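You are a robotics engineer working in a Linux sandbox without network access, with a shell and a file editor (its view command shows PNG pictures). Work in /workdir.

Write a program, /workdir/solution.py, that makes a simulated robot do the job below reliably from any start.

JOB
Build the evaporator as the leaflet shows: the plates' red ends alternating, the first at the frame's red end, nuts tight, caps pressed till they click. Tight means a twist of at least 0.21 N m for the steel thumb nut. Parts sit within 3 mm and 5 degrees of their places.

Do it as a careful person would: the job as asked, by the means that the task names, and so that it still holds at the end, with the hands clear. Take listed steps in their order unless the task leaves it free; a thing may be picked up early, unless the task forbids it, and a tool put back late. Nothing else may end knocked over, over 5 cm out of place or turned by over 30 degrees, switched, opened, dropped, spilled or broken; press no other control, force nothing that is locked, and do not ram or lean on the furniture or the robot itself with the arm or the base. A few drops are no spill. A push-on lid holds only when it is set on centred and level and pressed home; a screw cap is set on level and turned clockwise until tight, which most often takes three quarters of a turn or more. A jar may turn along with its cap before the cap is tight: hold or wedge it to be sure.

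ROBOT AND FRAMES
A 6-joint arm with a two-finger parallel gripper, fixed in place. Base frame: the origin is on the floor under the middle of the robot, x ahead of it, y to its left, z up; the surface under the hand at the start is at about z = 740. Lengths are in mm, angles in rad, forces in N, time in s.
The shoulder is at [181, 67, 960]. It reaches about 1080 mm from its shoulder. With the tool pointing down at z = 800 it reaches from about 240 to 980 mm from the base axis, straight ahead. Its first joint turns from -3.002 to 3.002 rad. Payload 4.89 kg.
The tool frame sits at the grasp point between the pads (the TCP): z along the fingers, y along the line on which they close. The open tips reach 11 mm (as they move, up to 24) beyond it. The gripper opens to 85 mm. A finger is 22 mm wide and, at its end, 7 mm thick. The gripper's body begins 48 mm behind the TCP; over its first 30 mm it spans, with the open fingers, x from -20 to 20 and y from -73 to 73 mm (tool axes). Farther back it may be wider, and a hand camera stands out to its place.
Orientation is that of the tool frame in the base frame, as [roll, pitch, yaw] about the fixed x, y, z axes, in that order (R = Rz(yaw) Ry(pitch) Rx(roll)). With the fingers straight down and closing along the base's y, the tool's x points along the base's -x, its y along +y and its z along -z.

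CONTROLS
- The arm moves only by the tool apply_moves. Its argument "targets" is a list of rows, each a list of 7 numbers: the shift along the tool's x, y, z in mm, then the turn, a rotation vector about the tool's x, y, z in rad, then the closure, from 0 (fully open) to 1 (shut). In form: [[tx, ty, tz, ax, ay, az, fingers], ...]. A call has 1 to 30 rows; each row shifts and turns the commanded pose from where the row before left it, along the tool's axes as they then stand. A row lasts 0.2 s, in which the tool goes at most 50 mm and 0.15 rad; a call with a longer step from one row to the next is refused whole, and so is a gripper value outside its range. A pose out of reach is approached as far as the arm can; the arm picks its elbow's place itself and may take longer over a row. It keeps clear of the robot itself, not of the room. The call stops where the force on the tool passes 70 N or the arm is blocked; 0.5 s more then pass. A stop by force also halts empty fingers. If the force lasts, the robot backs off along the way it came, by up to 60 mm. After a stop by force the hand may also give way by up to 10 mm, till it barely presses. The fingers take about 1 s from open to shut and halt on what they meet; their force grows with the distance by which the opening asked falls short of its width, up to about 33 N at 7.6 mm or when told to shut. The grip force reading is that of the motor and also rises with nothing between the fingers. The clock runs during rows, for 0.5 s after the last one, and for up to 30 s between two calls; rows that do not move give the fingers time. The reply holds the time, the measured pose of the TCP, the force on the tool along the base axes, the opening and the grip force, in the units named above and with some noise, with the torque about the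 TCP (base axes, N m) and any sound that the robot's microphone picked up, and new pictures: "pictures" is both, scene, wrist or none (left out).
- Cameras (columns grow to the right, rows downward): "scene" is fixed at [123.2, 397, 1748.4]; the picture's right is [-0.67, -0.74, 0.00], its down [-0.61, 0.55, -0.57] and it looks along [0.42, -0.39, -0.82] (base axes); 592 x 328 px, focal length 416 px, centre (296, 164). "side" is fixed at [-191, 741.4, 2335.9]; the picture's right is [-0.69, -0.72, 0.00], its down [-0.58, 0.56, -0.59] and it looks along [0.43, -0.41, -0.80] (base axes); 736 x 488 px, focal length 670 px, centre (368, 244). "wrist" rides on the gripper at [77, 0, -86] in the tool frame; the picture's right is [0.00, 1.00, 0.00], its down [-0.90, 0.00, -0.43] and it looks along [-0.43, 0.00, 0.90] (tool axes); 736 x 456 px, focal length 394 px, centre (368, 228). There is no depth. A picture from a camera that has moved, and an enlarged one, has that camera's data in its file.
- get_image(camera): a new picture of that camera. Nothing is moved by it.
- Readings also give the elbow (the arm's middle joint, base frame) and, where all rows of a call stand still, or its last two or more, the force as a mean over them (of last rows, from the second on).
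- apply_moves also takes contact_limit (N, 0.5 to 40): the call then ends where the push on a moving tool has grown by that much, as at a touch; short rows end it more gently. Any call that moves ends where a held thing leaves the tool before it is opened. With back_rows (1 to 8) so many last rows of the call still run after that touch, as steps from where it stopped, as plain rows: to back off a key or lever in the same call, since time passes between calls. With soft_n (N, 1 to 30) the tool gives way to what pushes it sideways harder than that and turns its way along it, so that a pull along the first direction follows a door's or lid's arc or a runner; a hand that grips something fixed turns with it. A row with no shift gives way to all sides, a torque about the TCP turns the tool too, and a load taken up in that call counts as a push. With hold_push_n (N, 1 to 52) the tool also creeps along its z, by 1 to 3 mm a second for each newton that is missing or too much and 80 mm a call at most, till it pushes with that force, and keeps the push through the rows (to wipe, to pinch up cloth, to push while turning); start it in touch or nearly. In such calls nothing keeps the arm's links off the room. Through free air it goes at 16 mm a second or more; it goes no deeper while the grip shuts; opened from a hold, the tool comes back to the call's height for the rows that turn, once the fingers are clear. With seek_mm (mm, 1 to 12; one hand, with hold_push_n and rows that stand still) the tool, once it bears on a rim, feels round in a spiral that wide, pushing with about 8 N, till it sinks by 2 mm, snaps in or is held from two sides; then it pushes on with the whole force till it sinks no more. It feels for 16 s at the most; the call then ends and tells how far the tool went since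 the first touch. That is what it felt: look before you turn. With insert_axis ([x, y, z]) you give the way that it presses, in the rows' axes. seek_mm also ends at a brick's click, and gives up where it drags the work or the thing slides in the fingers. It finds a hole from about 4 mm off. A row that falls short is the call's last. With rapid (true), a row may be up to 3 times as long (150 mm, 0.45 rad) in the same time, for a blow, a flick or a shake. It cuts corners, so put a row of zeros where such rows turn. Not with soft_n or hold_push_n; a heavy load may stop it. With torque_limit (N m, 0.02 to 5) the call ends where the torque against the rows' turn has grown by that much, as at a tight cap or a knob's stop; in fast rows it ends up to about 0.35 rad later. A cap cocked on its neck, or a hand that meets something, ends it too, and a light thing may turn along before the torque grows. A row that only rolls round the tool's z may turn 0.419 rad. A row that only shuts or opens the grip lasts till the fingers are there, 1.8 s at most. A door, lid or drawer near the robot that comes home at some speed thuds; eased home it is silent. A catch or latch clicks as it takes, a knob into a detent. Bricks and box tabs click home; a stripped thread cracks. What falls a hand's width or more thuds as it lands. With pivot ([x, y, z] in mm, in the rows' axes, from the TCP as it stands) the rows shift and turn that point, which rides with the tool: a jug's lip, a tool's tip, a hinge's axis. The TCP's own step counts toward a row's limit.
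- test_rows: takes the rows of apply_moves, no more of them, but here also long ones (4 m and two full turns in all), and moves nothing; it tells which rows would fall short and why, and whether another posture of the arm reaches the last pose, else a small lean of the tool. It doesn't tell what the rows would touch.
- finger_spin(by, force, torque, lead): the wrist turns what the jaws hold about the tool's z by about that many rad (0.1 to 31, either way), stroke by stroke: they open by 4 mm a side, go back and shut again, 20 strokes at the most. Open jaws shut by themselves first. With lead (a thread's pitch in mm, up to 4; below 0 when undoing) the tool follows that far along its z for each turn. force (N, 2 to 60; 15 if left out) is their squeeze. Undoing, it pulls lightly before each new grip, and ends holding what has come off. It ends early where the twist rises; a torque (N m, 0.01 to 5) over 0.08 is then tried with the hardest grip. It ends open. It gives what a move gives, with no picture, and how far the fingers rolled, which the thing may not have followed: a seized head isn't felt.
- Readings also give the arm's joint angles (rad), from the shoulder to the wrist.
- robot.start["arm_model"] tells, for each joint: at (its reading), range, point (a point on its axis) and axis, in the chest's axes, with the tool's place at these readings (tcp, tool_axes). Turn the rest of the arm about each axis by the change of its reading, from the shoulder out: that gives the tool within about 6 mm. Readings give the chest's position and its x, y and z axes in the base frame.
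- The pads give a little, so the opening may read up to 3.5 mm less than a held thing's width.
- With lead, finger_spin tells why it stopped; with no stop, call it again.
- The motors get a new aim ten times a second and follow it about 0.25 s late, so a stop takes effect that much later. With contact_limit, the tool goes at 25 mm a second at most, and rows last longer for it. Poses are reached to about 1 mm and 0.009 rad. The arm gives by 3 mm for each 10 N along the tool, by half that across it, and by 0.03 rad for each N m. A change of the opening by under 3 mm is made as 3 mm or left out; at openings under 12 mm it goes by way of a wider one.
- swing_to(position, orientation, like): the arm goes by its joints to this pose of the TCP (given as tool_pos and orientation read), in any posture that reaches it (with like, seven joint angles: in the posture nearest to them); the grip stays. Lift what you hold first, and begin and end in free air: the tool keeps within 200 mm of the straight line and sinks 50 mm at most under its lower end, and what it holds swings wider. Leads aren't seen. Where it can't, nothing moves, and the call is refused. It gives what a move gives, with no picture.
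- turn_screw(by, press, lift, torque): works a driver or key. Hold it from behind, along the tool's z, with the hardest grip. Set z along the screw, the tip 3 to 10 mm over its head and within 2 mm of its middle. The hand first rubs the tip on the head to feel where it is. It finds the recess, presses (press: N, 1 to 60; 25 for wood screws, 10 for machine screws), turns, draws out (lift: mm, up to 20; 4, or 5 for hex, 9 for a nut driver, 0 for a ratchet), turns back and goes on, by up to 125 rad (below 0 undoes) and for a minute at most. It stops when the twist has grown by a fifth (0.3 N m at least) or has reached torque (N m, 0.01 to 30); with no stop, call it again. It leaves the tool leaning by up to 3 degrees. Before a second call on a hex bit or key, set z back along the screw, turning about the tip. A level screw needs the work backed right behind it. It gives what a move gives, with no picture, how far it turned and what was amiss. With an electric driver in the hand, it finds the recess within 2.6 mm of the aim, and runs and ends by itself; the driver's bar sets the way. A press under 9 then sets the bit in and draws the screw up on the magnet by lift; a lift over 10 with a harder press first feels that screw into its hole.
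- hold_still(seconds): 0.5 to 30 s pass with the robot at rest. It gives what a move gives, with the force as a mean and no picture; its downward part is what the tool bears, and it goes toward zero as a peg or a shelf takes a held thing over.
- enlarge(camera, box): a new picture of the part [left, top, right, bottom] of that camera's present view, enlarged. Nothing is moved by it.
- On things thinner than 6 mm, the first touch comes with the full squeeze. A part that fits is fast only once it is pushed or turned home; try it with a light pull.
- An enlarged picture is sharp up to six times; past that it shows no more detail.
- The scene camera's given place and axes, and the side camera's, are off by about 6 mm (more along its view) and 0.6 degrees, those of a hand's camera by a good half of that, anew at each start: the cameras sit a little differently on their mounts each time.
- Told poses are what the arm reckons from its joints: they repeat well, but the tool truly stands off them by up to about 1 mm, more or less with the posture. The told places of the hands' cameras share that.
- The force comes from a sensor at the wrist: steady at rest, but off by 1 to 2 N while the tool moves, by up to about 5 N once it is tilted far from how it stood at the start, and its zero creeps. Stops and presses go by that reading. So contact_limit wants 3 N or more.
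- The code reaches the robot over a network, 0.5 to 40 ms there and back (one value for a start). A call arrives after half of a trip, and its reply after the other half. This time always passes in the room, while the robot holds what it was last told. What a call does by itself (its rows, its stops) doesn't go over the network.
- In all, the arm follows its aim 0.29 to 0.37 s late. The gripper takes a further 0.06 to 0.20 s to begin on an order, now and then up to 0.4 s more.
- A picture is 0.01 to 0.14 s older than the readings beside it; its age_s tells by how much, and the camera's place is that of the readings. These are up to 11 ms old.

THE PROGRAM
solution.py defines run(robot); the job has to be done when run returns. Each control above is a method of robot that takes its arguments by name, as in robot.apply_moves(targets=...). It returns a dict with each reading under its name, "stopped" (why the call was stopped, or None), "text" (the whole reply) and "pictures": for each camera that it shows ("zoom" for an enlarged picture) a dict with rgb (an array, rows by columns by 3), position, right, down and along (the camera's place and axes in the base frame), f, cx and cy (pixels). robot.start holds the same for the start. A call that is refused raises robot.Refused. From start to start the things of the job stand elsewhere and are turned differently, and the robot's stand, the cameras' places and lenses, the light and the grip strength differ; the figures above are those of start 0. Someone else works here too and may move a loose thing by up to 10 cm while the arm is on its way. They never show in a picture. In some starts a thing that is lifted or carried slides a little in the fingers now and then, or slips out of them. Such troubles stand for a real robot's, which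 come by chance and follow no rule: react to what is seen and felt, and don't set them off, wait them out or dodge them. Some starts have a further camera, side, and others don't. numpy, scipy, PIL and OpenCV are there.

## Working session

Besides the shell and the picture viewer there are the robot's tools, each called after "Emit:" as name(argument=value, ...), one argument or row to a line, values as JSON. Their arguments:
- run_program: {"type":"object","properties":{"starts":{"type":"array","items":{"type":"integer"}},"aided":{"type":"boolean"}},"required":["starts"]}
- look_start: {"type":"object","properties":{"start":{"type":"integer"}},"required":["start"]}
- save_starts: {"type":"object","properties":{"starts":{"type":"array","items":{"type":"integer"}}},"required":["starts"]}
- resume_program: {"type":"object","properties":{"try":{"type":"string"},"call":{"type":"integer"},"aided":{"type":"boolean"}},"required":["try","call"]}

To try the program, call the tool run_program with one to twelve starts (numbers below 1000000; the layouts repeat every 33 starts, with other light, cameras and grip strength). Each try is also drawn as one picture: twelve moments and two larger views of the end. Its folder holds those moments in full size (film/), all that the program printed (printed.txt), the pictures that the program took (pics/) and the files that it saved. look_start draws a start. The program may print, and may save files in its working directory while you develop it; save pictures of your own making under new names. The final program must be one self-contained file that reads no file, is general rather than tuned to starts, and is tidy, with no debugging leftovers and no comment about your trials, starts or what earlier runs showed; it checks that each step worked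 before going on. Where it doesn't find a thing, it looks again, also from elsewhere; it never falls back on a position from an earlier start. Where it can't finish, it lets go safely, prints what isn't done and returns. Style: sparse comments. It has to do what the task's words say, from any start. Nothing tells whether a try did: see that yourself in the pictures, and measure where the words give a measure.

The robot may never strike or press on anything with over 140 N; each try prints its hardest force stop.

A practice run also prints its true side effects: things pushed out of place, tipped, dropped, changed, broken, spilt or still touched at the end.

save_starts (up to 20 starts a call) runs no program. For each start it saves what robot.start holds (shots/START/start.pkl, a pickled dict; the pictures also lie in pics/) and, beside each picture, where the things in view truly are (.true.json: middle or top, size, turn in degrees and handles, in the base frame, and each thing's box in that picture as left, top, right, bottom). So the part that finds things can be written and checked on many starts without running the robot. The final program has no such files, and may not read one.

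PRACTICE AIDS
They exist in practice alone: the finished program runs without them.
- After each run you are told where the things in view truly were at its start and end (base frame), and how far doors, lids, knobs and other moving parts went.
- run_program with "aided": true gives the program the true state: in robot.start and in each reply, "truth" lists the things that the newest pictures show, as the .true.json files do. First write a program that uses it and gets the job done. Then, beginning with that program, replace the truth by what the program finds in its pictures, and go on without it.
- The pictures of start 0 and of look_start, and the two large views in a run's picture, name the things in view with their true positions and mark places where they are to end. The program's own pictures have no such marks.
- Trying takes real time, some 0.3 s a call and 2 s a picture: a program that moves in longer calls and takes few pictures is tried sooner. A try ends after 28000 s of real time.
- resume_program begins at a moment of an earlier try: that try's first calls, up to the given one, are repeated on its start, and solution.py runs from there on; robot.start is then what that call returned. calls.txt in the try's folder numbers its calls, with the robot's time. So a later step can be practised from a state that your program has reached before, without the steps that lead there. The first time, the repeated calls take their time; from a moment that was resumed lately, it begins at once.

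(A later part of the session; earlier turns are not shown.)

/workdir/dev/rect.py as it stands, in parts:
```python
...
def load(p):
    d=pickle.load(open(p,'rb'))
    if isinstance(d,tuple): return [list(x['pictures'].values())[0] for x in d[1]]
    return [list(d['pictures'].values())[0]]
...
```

View /workdir/m1.png

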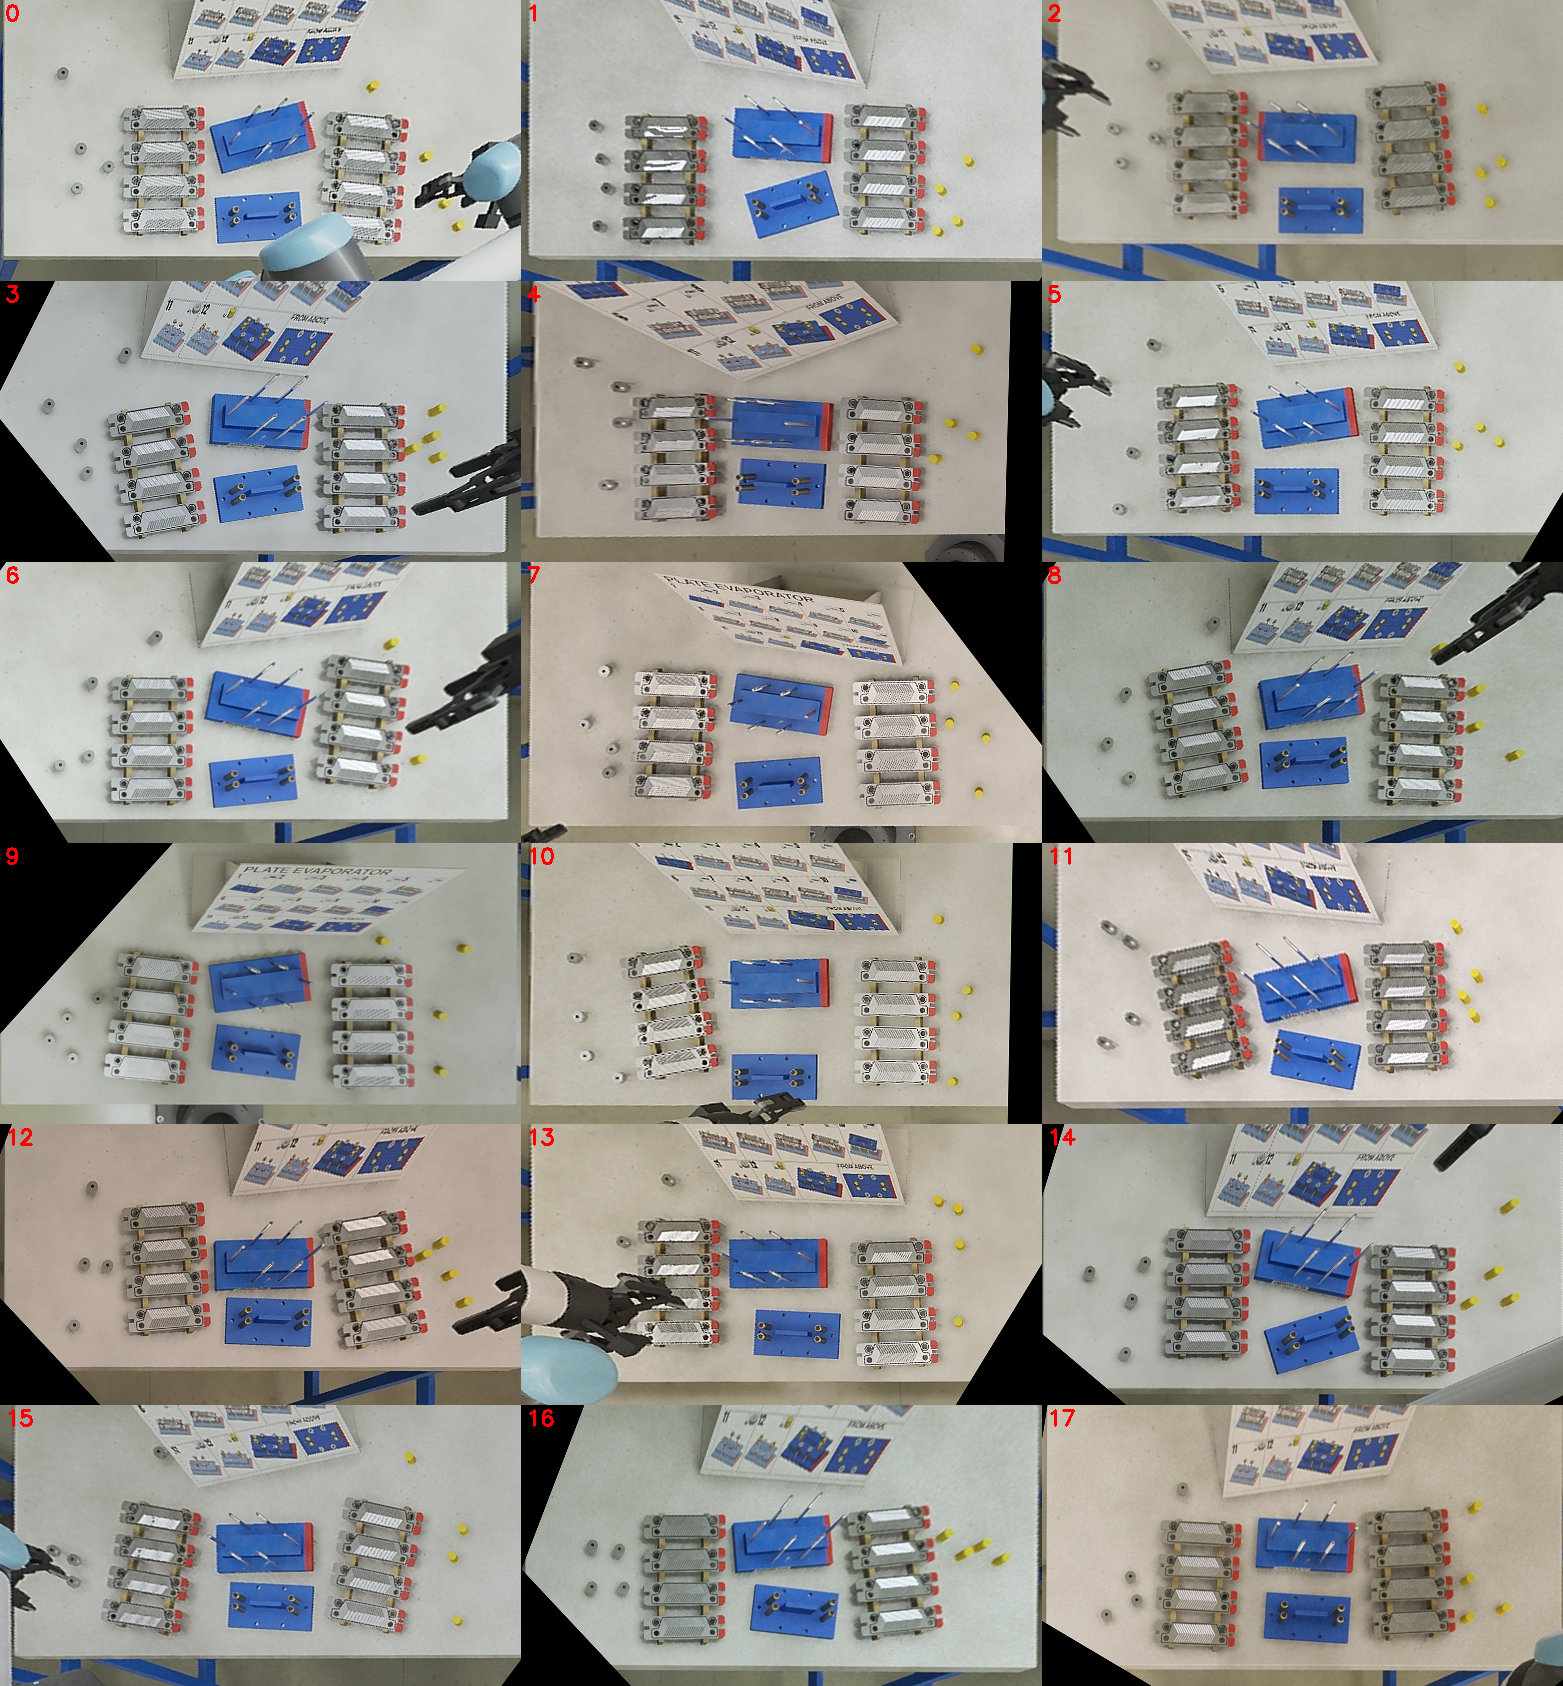

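View /workdir/m2.png

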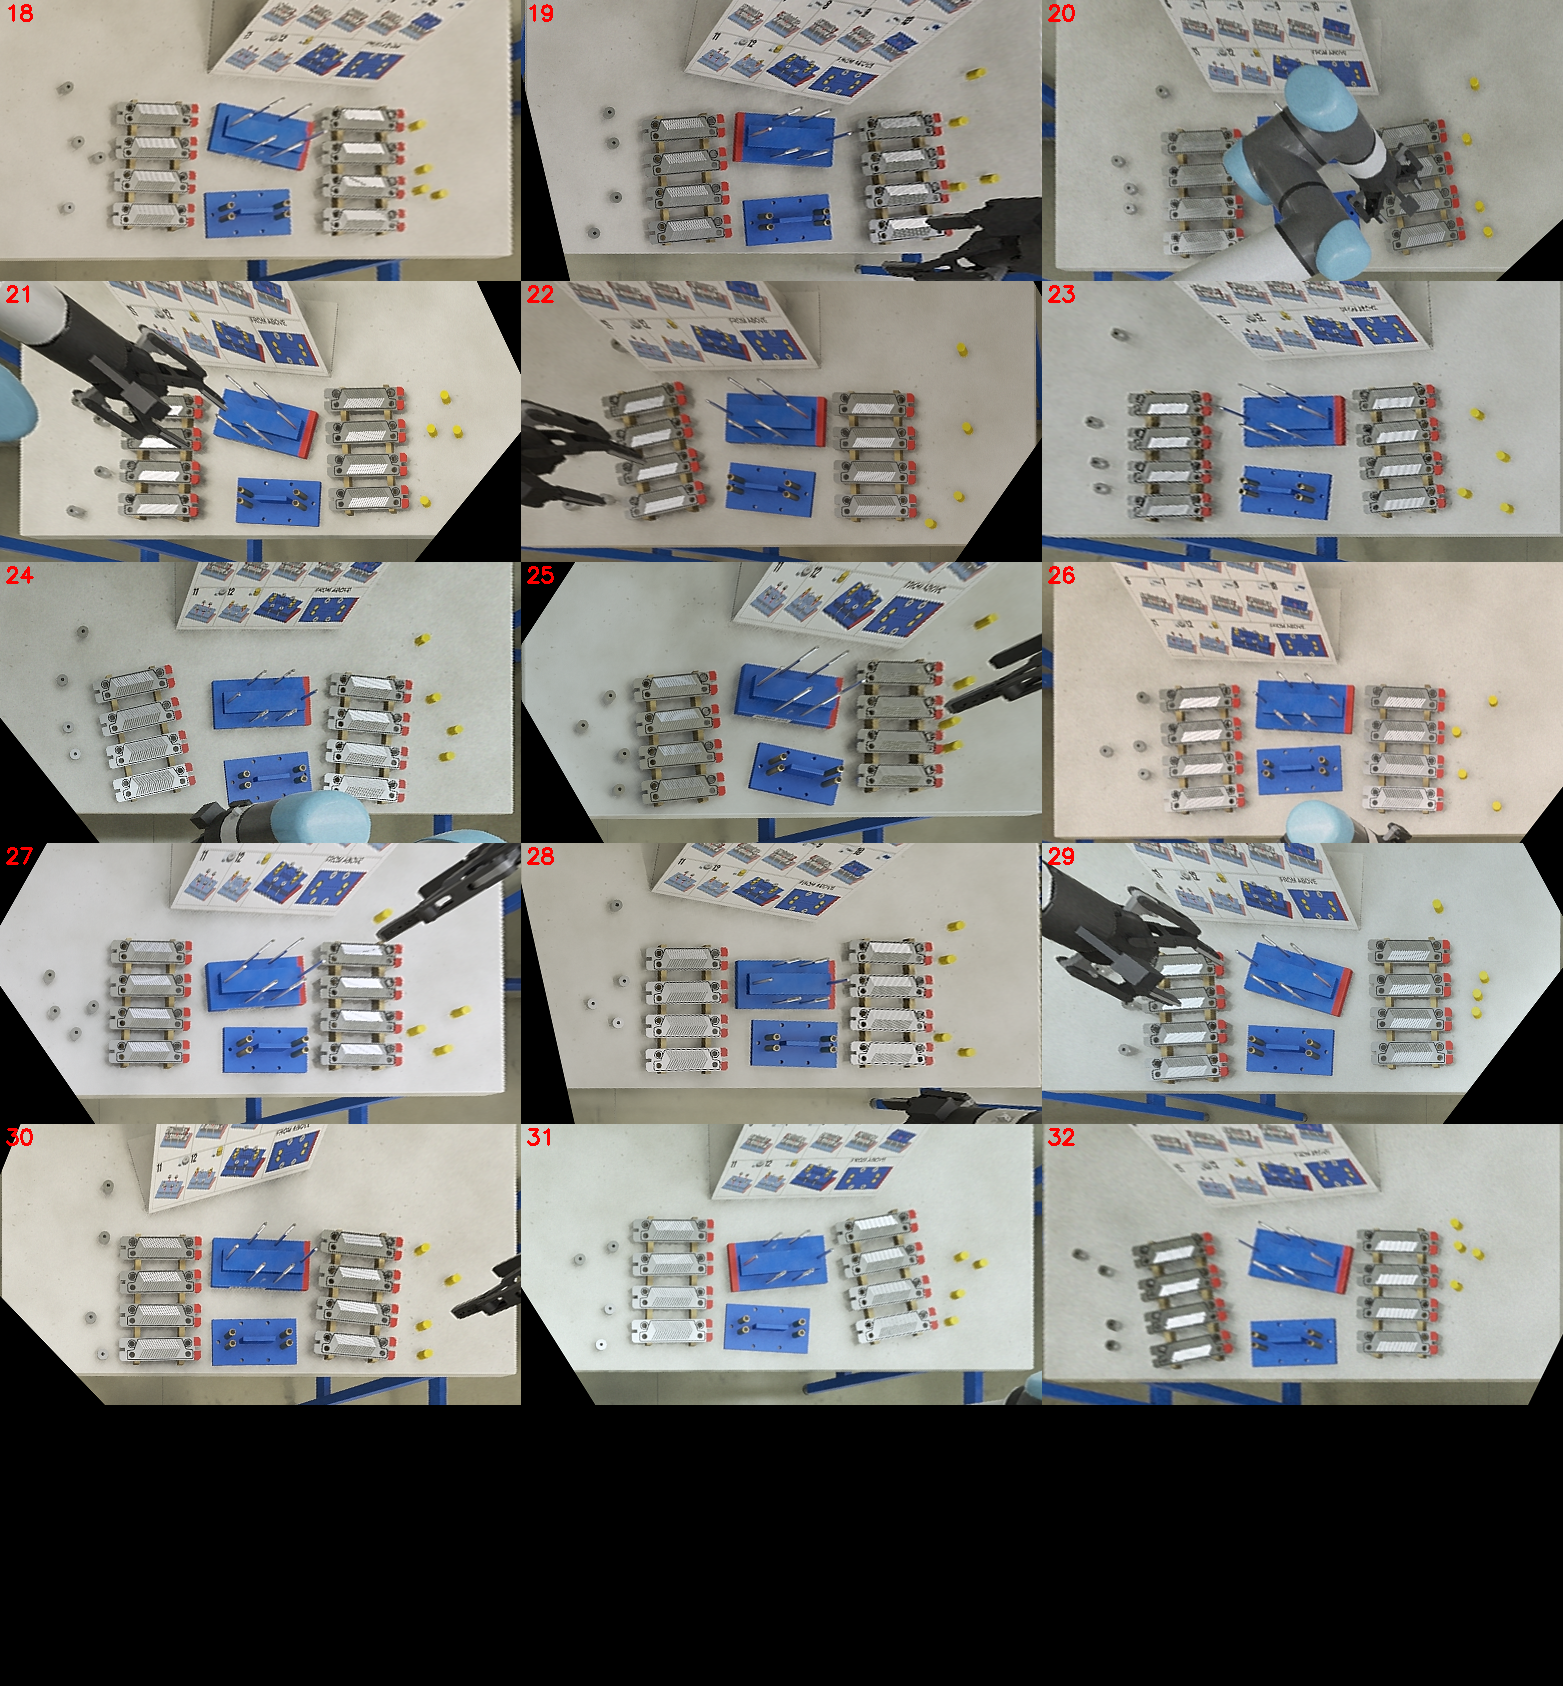

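```bash
cd /workdir && cat > dev/base.py <<'E'
import numpy as np, pickle, cv2
from scipy.spatial.transform import Rotation as Rot
def down(yaw,pitch=0):
    return Rot.from_euler('z',yaw).as_matrix()@Rot.from_euler('y',pitch).as_matrix()@np.diag([-1.,1,-1])
def tip(gap): return 11+np.sqrt(57.15**2-(gap/2-5.2)**2)-43.3
class B:
    def __init__(s,robot,g=0.0):
        s.robot=robot; s.r=robot.start; s.g=g; s.sync()
    def sync(s): s.p,s.R=s.pose()
    def pose(s):
        return np.array(s.r['tool_pos'],float), Rot.from_euler('xyz',s.r['orientation']).as_matrix()
    def show(s,tag=''):
        r=s.r
        print(tag,'t',r['time_s'],r['tool_pos'],r['orientation'],'F',r['force'],'T',r['wrist_torque'],'gap',r['finger_gap'],r['finger_force'],r['stopped'],{k:v for k,v in r.items() if k not in ('time_s','tool_pos','orientation','force','wrist_torque','finger_gap','finger_force','stopped','text','pictures','truth','chest position','chest axes','elbow','arm_model','joint angles',"joints allow a turn about the tool's z of")})
    def go(s,p,R=None,g=None,step=45,still=1,fine=True,**kw):
        if g is not None: s.g=g
        p=np.array(p,float)
        p0,R0=s.p,s.R
        if R is None: R=R0
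        rv=Rot.from_matrix(R0.T@R).as_rotvec()
        pe=p+[0,0,4] if fine else p
        n=int(max(np.ceil(np.linalg.norm(pe-p0)/step),np.ceil(np.linalg.norm(rv)/0.14),1))
        rows=[];Rc=R0
        for i in range(n):
            rows.append(list(Rc.T@(pe-p0)/n)+list(rv/n)+[s.g]); Rc=Rc@Rot.from_rotvec(rv/n).as_matrix()
        if fine: rows.append(list(Rc.T@(p-pe))+[0,0,0,s.g])
        rows+=[[0]*6+[s.g]]*still
        while rows:
            s.r=s.robot.apply_moves(targets=[[float(a) for a in r] for r in rows[:30]],**kw); rows=rows[30:]
        s.p,s.R=p,R
        if s.r['stopped']: s.sync()
        s.show('go %s'%np.round(p,1))
    def grip(s,g,n=3):
        s.g=g; s.r=s.robot.apply_moves(targets=[[0]*6+[g]]*n); s.show('grip %.2f'%g)
    def rows(s,rows,**kw):
        s.r=s.robot.apply_moves(targets=[[float(a) for a in r] for r in rows],**kw); s.show('rows')
    def snap(s,name,boxes=(),cam='wrist'):
        r=s.robot.get_image(camera=cam)
        L=[r]
        for i,b in enumerate(boxes):
            L.append(s.robot.enlarge(camera=cam,box=[int(a) for a in b]))
        pickle.dump((s.r,L),open(name+'.pkl','wb'))
        return r
E
cat > dev/e3.py <<'E'
def run(robot):
    b=B(robot)
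    b.go([560,-93,950],down(0))
    b.go([470,470,950],down(0))
    b.go([470,470,800],down(0))
    for g in (0,0.18,0.34,0.6,0.8,1.0):
        b.grip(g)
        b.snap('fing%.2f'%g)
        b.go([470,470,735],fine=False,step=5 if 0 else 10,contact_limit=4)
        b.grip(g)
        b.go([470,470,800])
    b.grip(0.18)
    F=np.array([672.39,-93.12,0]); fy=np.radians(-74.92)
    for k,(x,y,a) in enumerate([(465.2,155.05,-88.54),(548.2,155.0,-89)]):
        a=np.radians(a)
        b.go([x,y,900],down(a))
        b.snap(f'pre{k}')
        z=754-3+tip(56)
        b.go([x,y,z],step=20)
        b.grip(1.0,5)
        b.snap(f'grip{k}')
        b.go([x,y,870],step=20,still=3)
        b.snap(f'lift{k}')
        R=down(fy+np.pi*k)
        b.go(F+[0,0,870],down(0))
        b.go(F+[0,0,870],R)
        b.go(F+[0,0,845],R,still=3)
        b.snap(f'over{k}')
        b.go(F+[0,0,770],fine=False,step=5,contact_limit=5)
        b.grip(1.0,3)
        b.snap(f'down{k}')
        b.grip(0.18)
        b.go(F+[0,0,900],step=20)
        b.snap(f'after{k}')
        b.go(F+[0,0,900],down(0))
E
cat dev/base.py dev/e3.py > solution.py
```

```text
(no output)
```

Emit:
run_program(
  starts=[0],
)

```text
start 0: the program ran to its end; ended at 113 s after 70 calls; force stops 0; side effects: none; picture: runs/005_start0/film.png
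truly, at the start (base frame, mm): evaporator frame middle [672.0, -93.0, 780.0], turned -75.0 degrees; channel plate middle [465.0, 155.0, 756.0], turned -89.0 degrees; channel plate middle [446.0, -332.0, 756.0], turned -95.0 degrees; channel plate middle [548.0, 155.0, 756.0], turned -89.0 degrees; channel plate middle [529.0, -337.0, 756.0], turned -96.0 degrees; channel plate middle [631.0, 155.0, 756.0], turned -89.0 degrees; channel plate middle [612.0, -343.0, 756.0], turned -95.0 degrees; channel plate middle [714.0, 155.0, 756.0], turned -89.0 degrees; channel plate middle [695.0, -348.0, 756.0], turned -96.0 degrees; blue pressure plate middle [475.0, -86.0, 756.0], turned -86.0 degrees; steel thumb nut middle [544.0, 369.0, 748.0], turned -76.0 degrees; steel thumb nut middle [598.0, 291.0, 748.0], turned -84.0 degrees; steel thumb nut middle [643.0, 359.0, 748.0], turned -44.0 degrees; steel thumb nut middle [830.0, 405.0, 748.0], turned -66.0 degrees; yellow port cap middle [452.0, -581.0, 749.0], turned 139.0 degrees; yellow port cap middle [624.0, -499.0, 749.0], turned -95.0 degrees
truly, at the end (base frame, mm): evaporator frame middle [672.0, -93.0, 780.0], turned -75.0 degrees; channel plate middle [673.0, -93.0, 766.0], turned -75.0 degrees; channel plate middle [446.0, -332.0, 756.0], turned -95.0 degrees; channel plate middle [672.0, -93.0, 770.0], turned 105.0 degrees; channel plate middle [529.0, -337.0, 756.0], turned -96.0 degrees; channel plate middle [631.0, 155.0, 756.0], turned -88.0 degrees; channel plate middle [612.0, -343.0, 756.0], turned -95.0 degrees; channel plate middle [714.0, 155.0, 756.0], turned -89.0 degrees; channel plate middle [695.0, -348.0, 756.0], turned -96.0 degrees; blue pressure plate middle [475.0, -86.0, 756.0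], turned -86.0 degrees; steel thumb nut middle [544.0, 369.0, 748.0], turned -76.0 degrees; steel thumb nut middle [598.0, 291.0, 748.0], turned -84.0 degrees; steel thumb nut middle [643.0, 359.0, 748.0], turned -44.0 degrees; steel thumb nut middle [830.0, 405.0, 748.0], turned -66.0 degrees; yellow port cap middle [452.0, -581.0, 749.0], turned 139.0 degrees; yellow port cap middle [624.0, -499.0, 749.0], turned -95.0 degrees
ip 0.18 t 75.6 [672.8, -93.2, 780.8] [3.142, 0.0, 1.838] F [0.7, 0.0, 0.6] T [-0.01, 0.1, 0.01] gap 70.1 0.0 None {'mean force': [0.49, -0.42, 0.39]}
go [672.4 -93.1 900. ] t 78.1 [672.3, -93.6, 900.1] [3.142, 0.0, 1.838] F [0.0, 0.1, 0.0] T [-0.04, 0.0, -0.01] gap 70.1 0.0 None {}
go [672.4 -93.1 900. ] t 81.1 [672.4, -93.5, 900.0] [3.14, 0.0, 3.136] F [-0.5, -0.2, -0.3] T [0.02, -0.07, 0.01] gap 70.1 0.1 None {}
go [548.2 155.  900. ] t 84.6 [548.6, 155.1, 900.4] [3.14, -0.002, 1.583] F [-0.1, 0.0, 0.3] T [-0.01, -0.01, 0.01] gap 70.1 0.0 None {}
go [548.2 155.  771.1] t 87.0 [548.5, 155.4, 771.3] [3.14, -0.002, 1.585] F [0.0, -1.2, 1.2] T [0.15, 0.01, 0.01] gap 70.1 0.1 None {}
grip 1.00 t 89.3 [548.4, 155.4, 771.5] [3.14, -0.002, 1.585] F [-0.1, -1.2, 1.0] T [0.16, -0.02, 0.01] gap 56.0 32.2 None {'mean force': [0.31, -0.98, 0.92]}
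go [548.2 155.  870. ] t 91.9 [548.0, 155.5, 870.5] [3.14, -0.002, 1.585] F [-0.2, 0.4, -0.3] T [-0.07, -0.02, 0.01] gap 56.0 32.3 None {'mean force': [-0.09, 0.35, -0.1]}
go [672.4 -93.1 870. ] t 95.4 [672.4, -93.2, 869.5] [3.138, 0.002, 3.134] F [-0.2, 0.0, -0.3] T [0.0, -0.02, 0.01] gap 56.0 32.7 None {}
go [672.4 -93.1 870. ] t 99.2 [672.6, -93.7, 869.9] [3.138, 0.004, -1.309] F [-0.1, 0.1, -0.2] T [-0.03, -0.02, 0.01] gap 56.0 32.0 None {}
go [672.4 -93.1 845. ] t 100.8 [672.2, -93.4, 844.6] [3.138, 0.004, -1.309] F [-0.2, 0.1, -0.5] T [-0.03, -0.03, 0.01] gap 56.0 32.5 None {'mean force': [-0.01, 0.28, -0.51]}
go [672.4 -93.1 770. ] t 104.1 [672.4, -93.5, 787.3] [3.138, 0.002, -1.309] F [-0.6, -0.3, 1.0] T [-0.01, -0.02, 0.03] gap 56.0 32.5 stopped in row 14: the force on the tool changed by as much as was asked; the commanded pose now lies on the row's line, as far along as the tool got {'stopped in row 14': "the force on the tool changed by as much as was asked; the commanded pose now lies on the row's line, as far along as the tool got"}
grip 1.00 t 105.4 [672.4, -93.5, 787.4] [3.138, 0.002, -1.309] F [-0.5, -0.2, 0.9] T [-0.04, -0.02, 0.05] gap 56.0 32.6 None {'mean force': [-0.34, 0.07, 0.9]}
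grip 0.18 t 107.0 [672.4, -93.5, 787.4] [3.138, 0.002, -1.309] F [0.4, 0.3, 0.8] T [-0.05, 0.06, 0.0] gap 70.1 0.1 None {'mean force': [0.07, 0.24, 0.71]}
go [672.4 -93.1 900. ] t 109.3 [671.2, -93.5, 900.2] [3.138, 0.002, -1.309] F [-0.1, -0.7, 0.2] T [0.09, -0.02, 0.0] gap 70.1 0.0 None {}
go [672.4 -93.1 900. ] t 113.1 [671.1, -93.3, 899.8] [3.14, 0.002, -3.138] F [0.0, 0.5, 0.5] T [-0.07, 0.01, 0.01] gap 70.1 0.0 None {}
```

```bash
cd /workdir && cut -c1-260 runs/005_start0/printed.txt; cat > dev/show.py <<'E'
import sys,cv2,numpy as np,pickle
P=sys.argv[1]+'/'
I=[]
for n in sys.argv[2:]:
    r,L=pickle.load(open(P+n+'.pkl','rb'))
    for x in L:
        im=cv2.resize(np.ascontiguousarray(list(x['pictures'].values())[0]['rgb'][:,:,::-1]),(736,456)); cv2.putText(im,n,(5,20),0,.7,(0,0,255),2); I.append(im)
if len(I)%2: I.append(I[0]*0)
cv2.imwrite('/workdir/m1.png',np.vstack([np.hstack(I[i:i+2]) for i in range(0,len(I),2)]))
E
python3 dev/show.py runs/005_start0 fing1.00 grip0 over0 down0 over1 after1
```

```text
go [560. -93. 950.] t 2.5 [560.6, -93.6, 949.8] [3.141, -0.002, -3.141] F [-0.5, 0.0, 0.1] T [-0.02, -0.06, 0.01] gap 85.1 0.0 None {}
go [470. 470. 950.] t 6.1 [470.5, 469.7, 949.6] [-3.14, 0.0, -3.141] F [0.3, -0.2, 0.0] T [0.03, 0.04, 0.01] gap 85.1 0.0 None {}
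go [470. 470. 800.] t 7.9 [470.6, 469.6, 799.9] [-3.14, 0.0, -3.141] F [-0.2, 0.3, -0.5] T [-0.04, -0.02, 0.01] gap 85.1 0.1 None {}
grip 0.00 t 9.2 [470.7, 469.6, 800.0] [-3.14, 0.0, -3.141] F [-0.6, 0.3, -0.2] T [-0.05, -0.08, 0.01] gap 85.1 0.1 None {'mean force': [-0.13, 0.38, -0.3]}
go [470. 470. 735.] t 12.1 [470.3, 469.3, 750.6] [3.141, 0.0, -3.141] F [0.7, -0.5, 1.1] T [0.01, 0.1, 0.01] gap 85.1 0.0 stopped in row 7: the force on the tool changed by as much as was asked; the commanded pose now lies on the row's line, as far along as th
grip 0.00 t 13.3 [470.3, 469.4, 750.6] [3.141, 0.0, -3.141] F [0.6, -0.5, 0.6] T [0.05, 0.09, 0.01] gap 85.1 0.5 None {'mean force': [0.56, -0.58, 0.68]}
go [470. 470. 800.] t 14.8 [470.7, 469.8, 800.6] [-3.14, 0.0, -3.141] F [-0.2, -0.5, 0.0] T [0.05, -0.03, 0.0] gap 85.1 0.0 None {}
grip 0.18 t 16.4 [470.7, 469.8, 800.6] [-3.14, 0.0, -3.141] F [-0.4, -0.5, 0.0] T [0.05, -0.06, 0.0] gap 70.4 0.1 None {'mean force': [-0.29, -0.42, -0.24]}
go [470. 470. 735.] t 19.2 [471.0, 470.4, 758.5] [3.141, 0.0, -3.141] F [-1.4, -1.5, 7.4] T [0.11, 0.06, -0.03] gap 60.8 2.5 stopped in row 6: the force on the tool changed by as much as was asked; the commanded pose now lies on the row's line, as far along as
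grip 0.18 t 20.4 [471.0, 470.2, 756.2] [3.141, 0.0, -3.141] F [0.3, -0.8, 2.7] T [0.04, 0.08, 0.02] gap 70.4 0.6 None {'mean force': [-0.08, -0.74, 3.41]}
go [470. 470. 800.] t 21.9 [469.4, 469.6, 797.4] [3.141, 0.0, -3.141] F [0.0, -0.2, 0.3] T [0.01, 0.0, 0.01] gap 70.4 0.2 None {}
grip 0.34 t 23.5 [469.4, 469.6, 797.4] [3.141, 0.0, -3.141] F [-0.3, 0.1, 0.3] T [-0.03, -0.04, 0.01] gap 56.3 0.1 None {'mean force': [0.04, -0.09, 0.45]}
go [470. 470. 735.] t 26.0 [470.0, 470.1, 759.6] [3.141, 0.0, -3.141] F [-0.5, -0.5, 1.8] T [0.05, -0.02, 0.0] gap 56.3 0.1 stopped in row 6: the force on the tool changed by as much as was asked; the commanded pose now lies on the row's line, as far along as 
grip 0.34 t 27.2 [470.0, 470.1, 759.6] [3.141, 0.0, -3.141] F [0.1, -0.8, 0.8] T [0.11, 0.0, 0.0] gap 56.3 0.1 None {'mean force': [-0.29, -0.39, 0.99]}
go [470. 470. 800.] t 28.5 [469.3, 469.6, 800.5] [3.141, 0.0, -3.141] F [0.1, 0.3, 0.3] T [-0.05, 0.01, -0.01] gap 56.3 0.0 None {}
grip 0.60 t 30.1 [469.2, 469.6, 799.4] [3.141, 0.0, -3.141] F [0.1, -0.3, -0.5] T [0.04, 0.02, 0.0] gap 34.4 0.1 None {'mean force': [0.16, -0.08, -0.23]}
go [470. 470. 735.] t 32.6 [469.6, 469.9, 762.9] [3.141, 0.0, -3.141] F [-0.4, -0.5, 0.4] T [0.05, -0.06, 0.01] gap 34.4 0.1 stopped in row 5: the force on the tool changed by as much as was asked; the commanded pose now lies on the row's line, as far along as
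grip 0.60 t 33.8 [469.6, 469.9, 762.9] [3.141, 0.0, -3.141] F [-0.2, -0.4, 0.3] T [0.04, -0.04, 0.01] gap 34.4 0.1 None {'mean force': [-0.16, -0.46, 0.42]}
go [470. 470. 800.] t 35.0 [470.3, 469.6, 800.2] [3.141, 0.0, -3.141] F [-0.5, -0.6, 0.6] T [0.07, -0.08, 0.0] gap 34.4 0.0 None {}
grip 0.80 t 36.7 [470.2, 469.6, 800.2] [3.141, 0.0, -3.141] F [-0.5, -0.6, 0.6] T [0.07, -0.08, -0.01] gap 17.3 0.1 None {'mean force': [-0.34, -0.49, 0.46]}
go [470. 470. 735.] t 39.1 [470.7, 470.0, 764.2] [3.141, 0.0, -3.141] F [-0.4, -0.4, 1.7] T [0.01, 0.0, 0.02] gap 17.3 0.0 stopped in row 5: the force on the tool changed by as much as was asked; the commanded pose now lies on the row's line, as far along as t
grip 0.80 t 40.3 [470.7, 470.0, 764.2] [3.141, 0.0, -3.141] F [0.6, 0.0, 0.4] T [-0.01, 0.06, 0.01] gap 17.3 0.1 None {'mean force': [0.31, -0.08, 0.41]}
go [470. 470. 800.] t 41.6 [469.4, 469.8, 799.6] [3.141, 0.0, -3.141] F [-0.3, -0.3, -0.2] T [0.03, -0.04, 0.01] gap 17.3 0.1 None {}
grip 1.00 t 43.2 [469.4, 469.8, 799.6] [3.141, 0.0, -3.141] F [-0.5, -0.6, 0.0] T [0.07, -0.07, 0.0] gap 0.0 23.9 None {'mean force': [-0.35, -0.4, -0.26]}
go [470. 470. 735.] t 45.6 [469.7, 469.8, 763.7] [-3.14, 0.0, 3.14] F [0.0, 0.1, 0.4] T [0.0, -0.01, 0.01] gap 0.0 24.8 stopped in row 5: the force on the tool changed by as much as was asked; the commanded pose now lies on the row's line, as far along as the 
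grip 1.00 t 46.9 [469.7, 469.9, 763.7] [3.141, 0.0, 3.14] F [-0.3, 0.0, 0.8] T [0.0, -0.06, 0.01] gap 0.0 24.5 None {'mean force': [-0.18, -0.01, 0.81]}
go [470. 470. 800.] t 48.1 [469.7, 470.0, 800.3] [3.141, 0.0, 3.14] F [0.6, -0.2, -0.1] T [0.02, 0.07, 0.0] gap 0.0 24.2 None {}
grip 0.18 t 50.3 [469.6, 470.0, 800.3] [3.141, 0.0, 3.14] F [0.6, -0.3, -0.1] T [0.03, 0.06, 0.0] gap 70.1 0.0 None {'mean force': [0.39, -0.33, -0.01]}
go [465.2 155.  900. ] t 53.8 [465.4, 154.5, 898.9] [3.138, -0.003, 1.599] F [0.2, 0.0, 0.1] T [-0.01, 0.03, 0.01] gap 70.1 0.0 None {}
go [465.2 155.  771.1] t 56.2 [465.4, 154.8, 770.4] [3.14, -0.003, 1.599] F [-0.2, -0.2, 0.9] T [0.02, -0.02, 0.01] gap 70.1 0.1 None {}
grip 1.00 t 58.5 [465.4, 154.8, 770.6] [3.14, -0.003, 1.599] F [0.2, -0.4, 1.1] T [0.04, 0.02, 0.01] gap 56.0 31.8 None {'mean force': [0.06, -0.15, 0.96]}
go [465.2 155.  870. ] t 61.1 [465.3, 154.9, 869.3] [3.14, -0.003, 1.599] F [0.6, -0.6, -0.2] T [0.08, 0.09, 0.0] gap 56.0 32.5 None {'mean force': [0.49, -0.66, -0.11]}
go [672.4 -93.1 870. ] t 64.6 [672.7, -93.2, 868.3] [3.141, 0.0, 3.14] F [0.3, -0.8, 0.2] T [0.11, 0.04, 0.01] gap 56.0 32.2 None {}
go [672.4 -93.1 870. ] t 67.6 [672.9, -93.2, 868.3] [3.142, 0.0, 1.838] F [0.5, 0.0, -0.5] T [-0.01, 0.07, 0.01] gap 56.0 32.6 None {}
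go [672.4 -93.1 845. ] t 69.2 [672.8, -93.1, 843.4] [3.142, 0.0, 1.838] F [0.2, 0.3, -1.0] T [-0.05, 0.02, 0.02] gap 56.0 32.0 None {'mean force': [0.14, 0.18, -0.83]}
go [672.4 -93.1 770. ] t 72.8 [672.8, -93.2, 780.8] [3.142, 0.0, 1.838] F [-0.2, 0.1, 1.0] T [-0.12, -0.02, -0.02] gap 56.0 31.6 stopped in row 15: the force on the tool changed by as much as was asked; the commanded pose now lies on the row's line, as far alo
grip 1.00 t 74.0 [672.7, -93.1, 780.8] [3.142, 0.0, 1.838] F [0.3, -1.0, 0.4] T [0.06, 0.03, -0.01] gap 56.0 31.9 None {'mean force': [0.08, -0.37, 0.73]}
grip 0.18 t 75.6 [672.8, -93.2, 780.8] [3.142, 0.0, 1.838] F [0.7, 0.0, 0.6] T [-0.01, 0.1, 0.01] gap 70.1 0.0 None {'mean force': [0.49, -0.42, 0.39]}
go [672.4 -93.1 900. ] t 78.1 [672.3, -93.6, 900.1] [3.142, 0.0, 1.838] F [0.0, 0.1, 0.0] T [-0.04, 0.0, -0.01] gap 70.1 0.0 None {}
go [672.4 -93.1 900. ] t 81.1 [672.4, -93.5, 900.0] [3.14, 0.0, 3.136] F [-0.5, -0.2, -0.3] T [0.02, -0.07, 0.01] gap 70.1 0.1 None {}
go [548.2 155.  900. ] t 84.6 [548.6, 155.1, 900.4] [3.14, -0.002, 1.583] F [-0.1, 0.0, 0.3] T [-0.01, -0.01, 0.01] gap 70.1 0.0 None {}
go [548.2 155.  771.1] t 87.0 [548.5, 155.4, 771.3] [3.14, -0.002, 1.585] F [0.0, -1.2, 1.2] T [0.15, 0.01, 0.01] gap 70.1 0.1 None {}
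grip 1.00 t 89.3 [548.4, 155.4, 771.5] [3.14, -0.002, 1.585] F [-0.1, -1.2, 1.0] T [0.16, -0.02, 0.01] gap 56.0 32.2 None {'mean force': [0.31, -0.98, 0.92]}
go [548.2 155.  870. ] t 91.9 [548.0, 155.5, 870.5] [3.14, -0.002, 1.585] F [-0.2, 0.4, -0.3] T [-0.07, -0.02, 0.01] gap 56.0 32.3 None {'mean force': [-0.09, 0.35, -0.1]}
go [672.4 -93.1 870. ] t 95.4 [672.4, -93.2, 869.5] [3.138, 0.002, 3.134] F [-0.2, 0.0, -0.3] T [0.0, -0.02, 0.01] gap 56.0 32.7 None {}
go [672.4 -93.1 870. ] t 99.2 [672.6, -93.7, 869.9] [3.138, 0.004, -1.309] F [-0.1, 0.1, -0.2] T [-0.03, -0.02, 0.01] gap 56.0 32.0 None {}
go [672.4 -93.1 845. ] t 100.8 [672.2, -93.4, 844.6] [3.138, 0.004, -1.309] F [-0.2, 0.1, -0.5] T [-0.03, -0.03, 0.01] gap 56.0 32.5 None {'mean force': [-0.01, 0.28, -0.51]}
go [672.4 -93.1 770. ] t 104.1 [672.4, -93.5, 787.3] [3.138, 0.002, -1.309] F [-0.6, -0.3, 1.0] T [-0.01, -0.02, 0.03] gap 56.0 32.5 stopped in row 14: the force on the tool changed by as much as was asked; the commanded pose now lies on the row's line, as far
grip 1.00 t 105.4 [672.4, -93.5, 787.4] [3.138, 0.002, -1.309] F [-0.5, -0.2, 0.9] T [-0.04, -0.02, 0.05] gap 56.0 32.6 None {'mean force': [-0.34, 0.07, 0.9]}
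grip 0.18 t 107.0 [672.4, -93.5, 787.4] [3.138, 0.002, -1.309] F [0.4, 0.3, 0.8] T [-0.05, 0.06, 0.0] gap 70.1 0.1 None {'mean force': [0.07, 0.24, 0.71]}
go [672.4 -93.1 900. ] t 109.3 [671.2, -93.5, 900.2] [3.138, 0.002, -1.309] F [-0.1, -0.7, 0.2] T [0.09, -0.02, 0.0] gap 70.1 0.0 None {}
go [672.4 -93.1 900. ] t 113.1 [671.1, -93.3, 899.8] [3.14, 0.002, -3.138] F [0.0, 0.5, 0.5] T [-0.07, 0.01, 0.01] gap 70.1 0.0 None {}
```

View /workdir/m1.png

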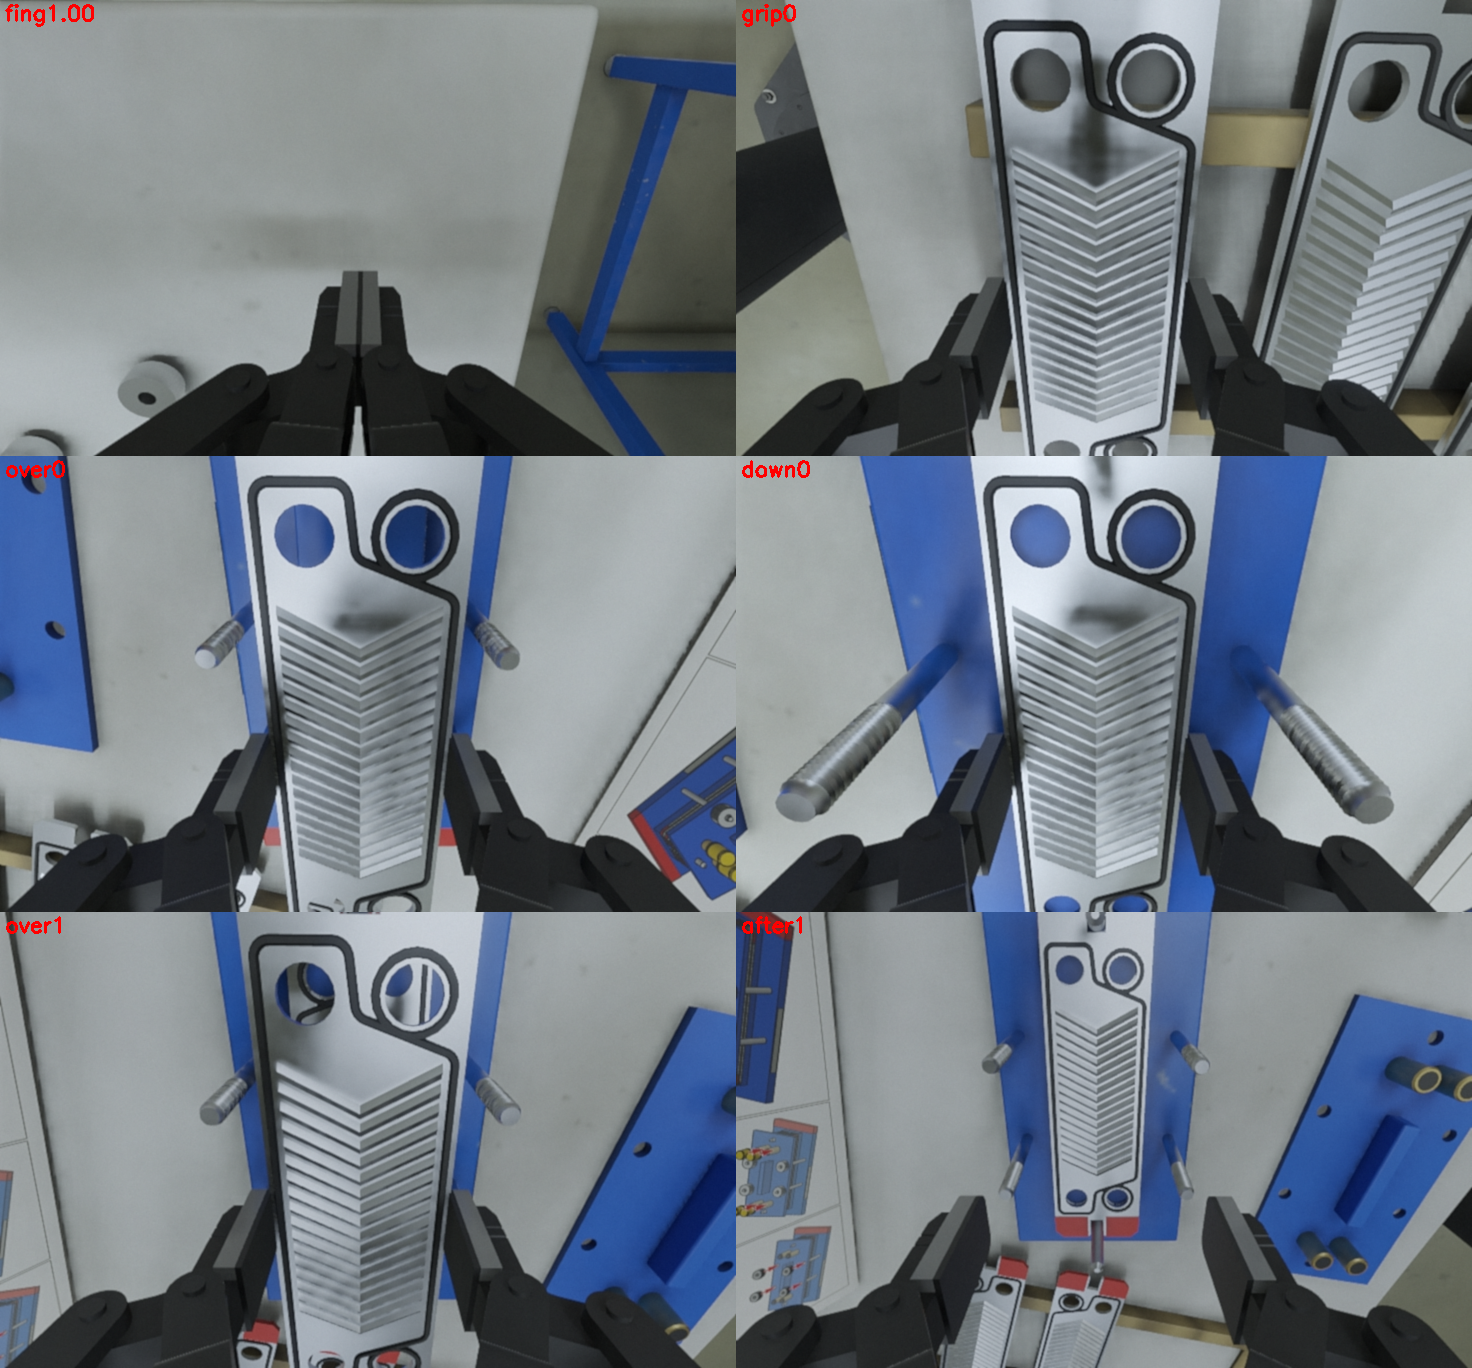

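```bash
cd /workdir && cat > dev/e4.py <<'E'
def run(robot):
    b=B(robot)
    b.show=lambda t='':None
    rng=np.random.default_rng(0)
    def err(p,R):
        pm,Rm=b.pose(); return pm-p, Rot.from_matrix(Rm@R.T).as_rotvec()
    for d in (2.5,4,8):
      for k in range(3):
        p=np.array([672,-93,880.])+rng.normal(size=3)*[40,80,10]; R=down(rng.uniform(-1.5,1.5))
        b.go(p,R)
        for i in range(4):
            e,w=err(p,R)
            print(d,k,i,e.round(2),(w*1000).round(1))
            e=-e if i!=2 else e*0
            w=-w if i!=2 else w*0
            Rm=b.pose()[1]
            b.rows([list(Rm.T@(e+[0,0,d]))+list(Rm.T@w)+[0],list(Rm.T@[0,0,-d])+[0]*4,[0]*7])
        e,w=err(p,R); print(d,k,4,e.round(2),(w*1000).round(1))
        b.rows([list(Rm.T@[0,0,-5])+[0]*4]*6+[[0]*7],contact_limit=5)
        e,w=err(p,R); print(d,k,'down',e.round(2),(w*1000).round(1))
        b.rows([list(Rm.T@[0,0,5])+[0]*4]*6+[[0]*7],contact_limit=5)
        e,w=err(p,R); print(d,k,'up',e.round(2),(w*1000).round(1))
        b.sync()
E
cat dev/base.py dev/e4.py > solution.py
```

```text
(no output)
```

Emit:
run_program(
  starts=[0],
)

```text
start 0: the program ran to its end; ended at 107 s after 63 calls; force stops 0; side effects: none; picture: runs/006_start0/film.png
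truly, at the start (base frame, mm): evaporator frame middle [672.0, -93.0, 780.0], turned -75.0 degrees; channel plate middle [465.0, 155.0, 756.0], turned -89.0 degrees; channel plate middle [446.0, -332.0, 756.0], turned -95.0 degrees; channel plate middle [548.0, 155.0, 756.0], turned -89.0 degrees; channel plate middle [529.0, -337.0, 756.0], turned -96.0 degrees; channel plate middle [631.0, 155.0, 756.0], turned -89.0 degrees; channel plate middle [612.0, -343.0, 756.0], turned -95.0 degrees; channel plate middle [714.0, 155.0, 756.0], turned -89.0 degrees; channel plate middle [695.0, -348.0, 756.0], turned -96.0 degrees; blue pressure plate middle [475.0, -86.0, 756.0], turned -86.0 degrees; steel thumb nut middle [544.0, 369.0, 748.0], turned -76.0 degrees; steel thumb nut middle [598.0, 291.0, 748.0], turned -84.0 degrees; steel thumb nut middle [643.0, 359.0, 748.0], turned -44.0 degrees; steel thumb nut middle [830.0, 405.0, 748.0], turned -66.0 degrees; yellow port cap middle [452.0, -581.0, 749.0], turned 139.0 degrees; yellow port cap middle [624.0, -499.0, 749.0], turned -95.0 degrees
truly, at the end (base frame, mm): evaporator frame middle [672.0, -93.0, 780.0], turned -75.0 degrees; channel plate middle [465.0, 155.0, 756.0], turned -89.0 degrees; channel plate middle [446.0, -332.0, 756.0], turned -95.0 degrees; channel plate middle [548.0, 155.0, 756.0], turned -89.0 degrees; channel plate middle [529.0, -337.0, 756.0], turned -96.0 degrees; channel plate middle [631.0, 155.0, 756.0], turned -89.0 degrees; channel plate middle [612.0, -343.0, 756.0], turned -95.0 degrees; channel plate middle [714.0, 155.0, 756.0], turned -89.0 degrees; channel plate middle [695.0, -348.0, 756.0], turned -96.0 degrees; blue pressure plate middle [475.0, -86.0, 756.0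], turned -86.0 degrees; steel thumb nut middle [544.0, 369.0, 748.0], turned -76.0 degrees; steel thumb nut middle [598.0, 291.0, 748.0], turned -84.0 degrees; steel thumb nut middle [643.0, 359.0, 748.0], turned -44.0 degrees; steel thumb nut middle [830.0, 405.0, 748.0], turned -66.0 degrees; yellow port cap middle [452.0, -581.0, 749.0], turned 139.0 degrees; yellow port cap middle [624.0, -499.0, 749.0], turned -95.0 degrees
.8]
2.5 0 up [-0.33  0.27  0.2 ] [-2.9  7.3  6.8]
2.5 1 0 [-0.07 -0.33  0.56] [-0.7 -9.6 -5.9]
2.5 1 1 [ 0.53  0.27 -0.34] [-2.   4.9  3.1]
2.5 1 2 [-0.17 -0.33 -0.04] [ 4.7 -0.  -5.9]
2.5 1 3 [-0.07 -0.23 -0.04] [ 4.7 -0.  -5.9]
2.5 1 4 [ 0.03 -0.23 -0.04] [-0.4  6.1  3.1]
2.5 1 down [ -0.27  -0.33 -29.74] [-2.   4.9  3.1]
2.5 1 up [-0.37 -0.53 -0.14] [-2.   4.9  3.1]
2.5 2 0 [-0.35  0.63  0.43] [ 4.3 -3.3  3.2]
2.5 2 1 [0.25 0.23 0.03] [-4.7 -4.  -3.8]
2.5 2 2 [-0.45 -0.37 -0.27] [-0.3  3.6 -3.8]
2.5 2 3 [-0.45 -0.37 -0.37] [-0.3  3.6 -3.8]
2.5 2 4 [0.65 0.43 0.93] [-0.3  3.6  5.2]
2.5 2 down [  0.95   0.03 -29.07] [-0.3  3.6  5.2]
2.5 2 up [0.65 0.43 0.43] [-0.1  1.6  5.2]
4 0 0 [ 0.   -0.3  -0.14] [-2.1 -2.2 -0.6]
4 0 1 [ 0.   -0.3  -0.24] [-2.1 -2.2 -0.6]
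4 0 2 [-0.1  -0.2   0.06] [ 3.2  4.1 -2.6]
4 0 3 [-0.2  -0.2  -0.24] [ 3.2  4.1 -2.6]
4 0 4 [0.3  0.5  0.56] [-3.5 -1.9  8.4]
4 0 down [  0.5    0.2  -29.44] [-3.5 -1.9  8.4]
4 0 up [0.4  0.4  0.26] [-3.5 -1.9  8.4]
4 1 0 [-0.23 -0.6   0.48] [ 4.   1.1 -5.7]
4 1 1 [-0.23 -0.5  -0.12] [4.  1.1 3.3]
4 1 2 [ 0.37  0.4  -0.22] [-2.  -5.7 -4.7]
4 1 3 [ 0.37  0.4  -0.22] [-2.  -5.7 -4.7]
4 1 4 [ 0.17  0.2  -0.02] [-2.6  4.7  1.4]
4 1 down [ -0.53  -0.7  -30.22] [-2.6  4.7  1.4]
4 1 up [-0.23 -0.1  -0.22] [-2.6  4.7  1.4]
4 2 0 [-0.36  0.18  0.45] [-1.4 -0.7  4. ]
4 2 1 [ 0.74  0.08 -0.05] [-1.4 -0.7 -6. ]
4 2 2 [-0.66 -0.32  0.15] [-1.4 -0.7  4. ]
4 2 3 [-0.66 -0.32 -0.05] [-1.4 -0.7  4. ]
4 2 4 [-0.06  0.28 -0.25] [ 4.7  5.5 -5. ]
4 2 down [  0.34   0.28 -29.95] [ 4.7  5.5 -5. ]
4 2 up [ 0.04  0.28 -0.05] [ 4.7  5.5 -5. ]
8 0 0 [ 0.16 -0.02  0.63] [ 2.1 -6.9  4.1]
8 0 1 [ 0.16 -0.02 -0.37] [-4.2 -1.1 -3.9]
8 0 2 [0.06 0.08 0.13] [2.7 5.3 4.1]
8 0 3 [0.16 0.08 0.13] [2.7 5.3 4.1]
8 0 4 [ 0.36 -0.02  0.03] [-3.2 -1.2 -4.9]
8 0 down [  0.16   0.08 -29.97] [-3.2 -1.2 -4.9]
8 0 up [ 0.26 -0.02 -0.27] [-3.2 -1.2 -4.9]
8 1 0 [-0.39 -0.52 -0.5 ] [ 6.9 -0.2  5.6]
8 1 1 [0.41 0.18 0.3 ] [-4.1 -0.7 -3.4]
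8 1 2 [-0.79 -0.02  0.2 ] [1.2 4.9 4.6]
8 1 3 [-0.89  0.08 -0.2 ] [1.2 4.9 4.6]
8 1 4 [-0.09  0.18  0.2 ] [ 1.1 -7.8 -3.3]
8 1 down [  0.51  -0.12 -29.7 ] [ 1.1 -7.8 -3.3]
8 1 up [ 0.61  0.08 -0.2 ] [ 1.1 -7.8 -3.3]
8 2 0 [-0.13  0.23  0.45] [-3.   1.9  0.7]
8 2 1 [-0.33  0.23 -0.05] [-3.   1.9  0.7]
8 2 2 [ 0.37 -0.27  0.05] [ 3.6 -4.7  0.7]
8 2 3 [ 0.17 -0.17 -0.35] [ 3.6 -4.7  0.7]
8 2 4 [0.17 0.03 0.15] [-3.   1.9  0.7]
8 2 down [ -0.33  -0.07 -30.25] [-3.   1.9  0.7]
8 2 up [ 0.27 -0.57  0.05] [-3.   1.9  0.7]
```

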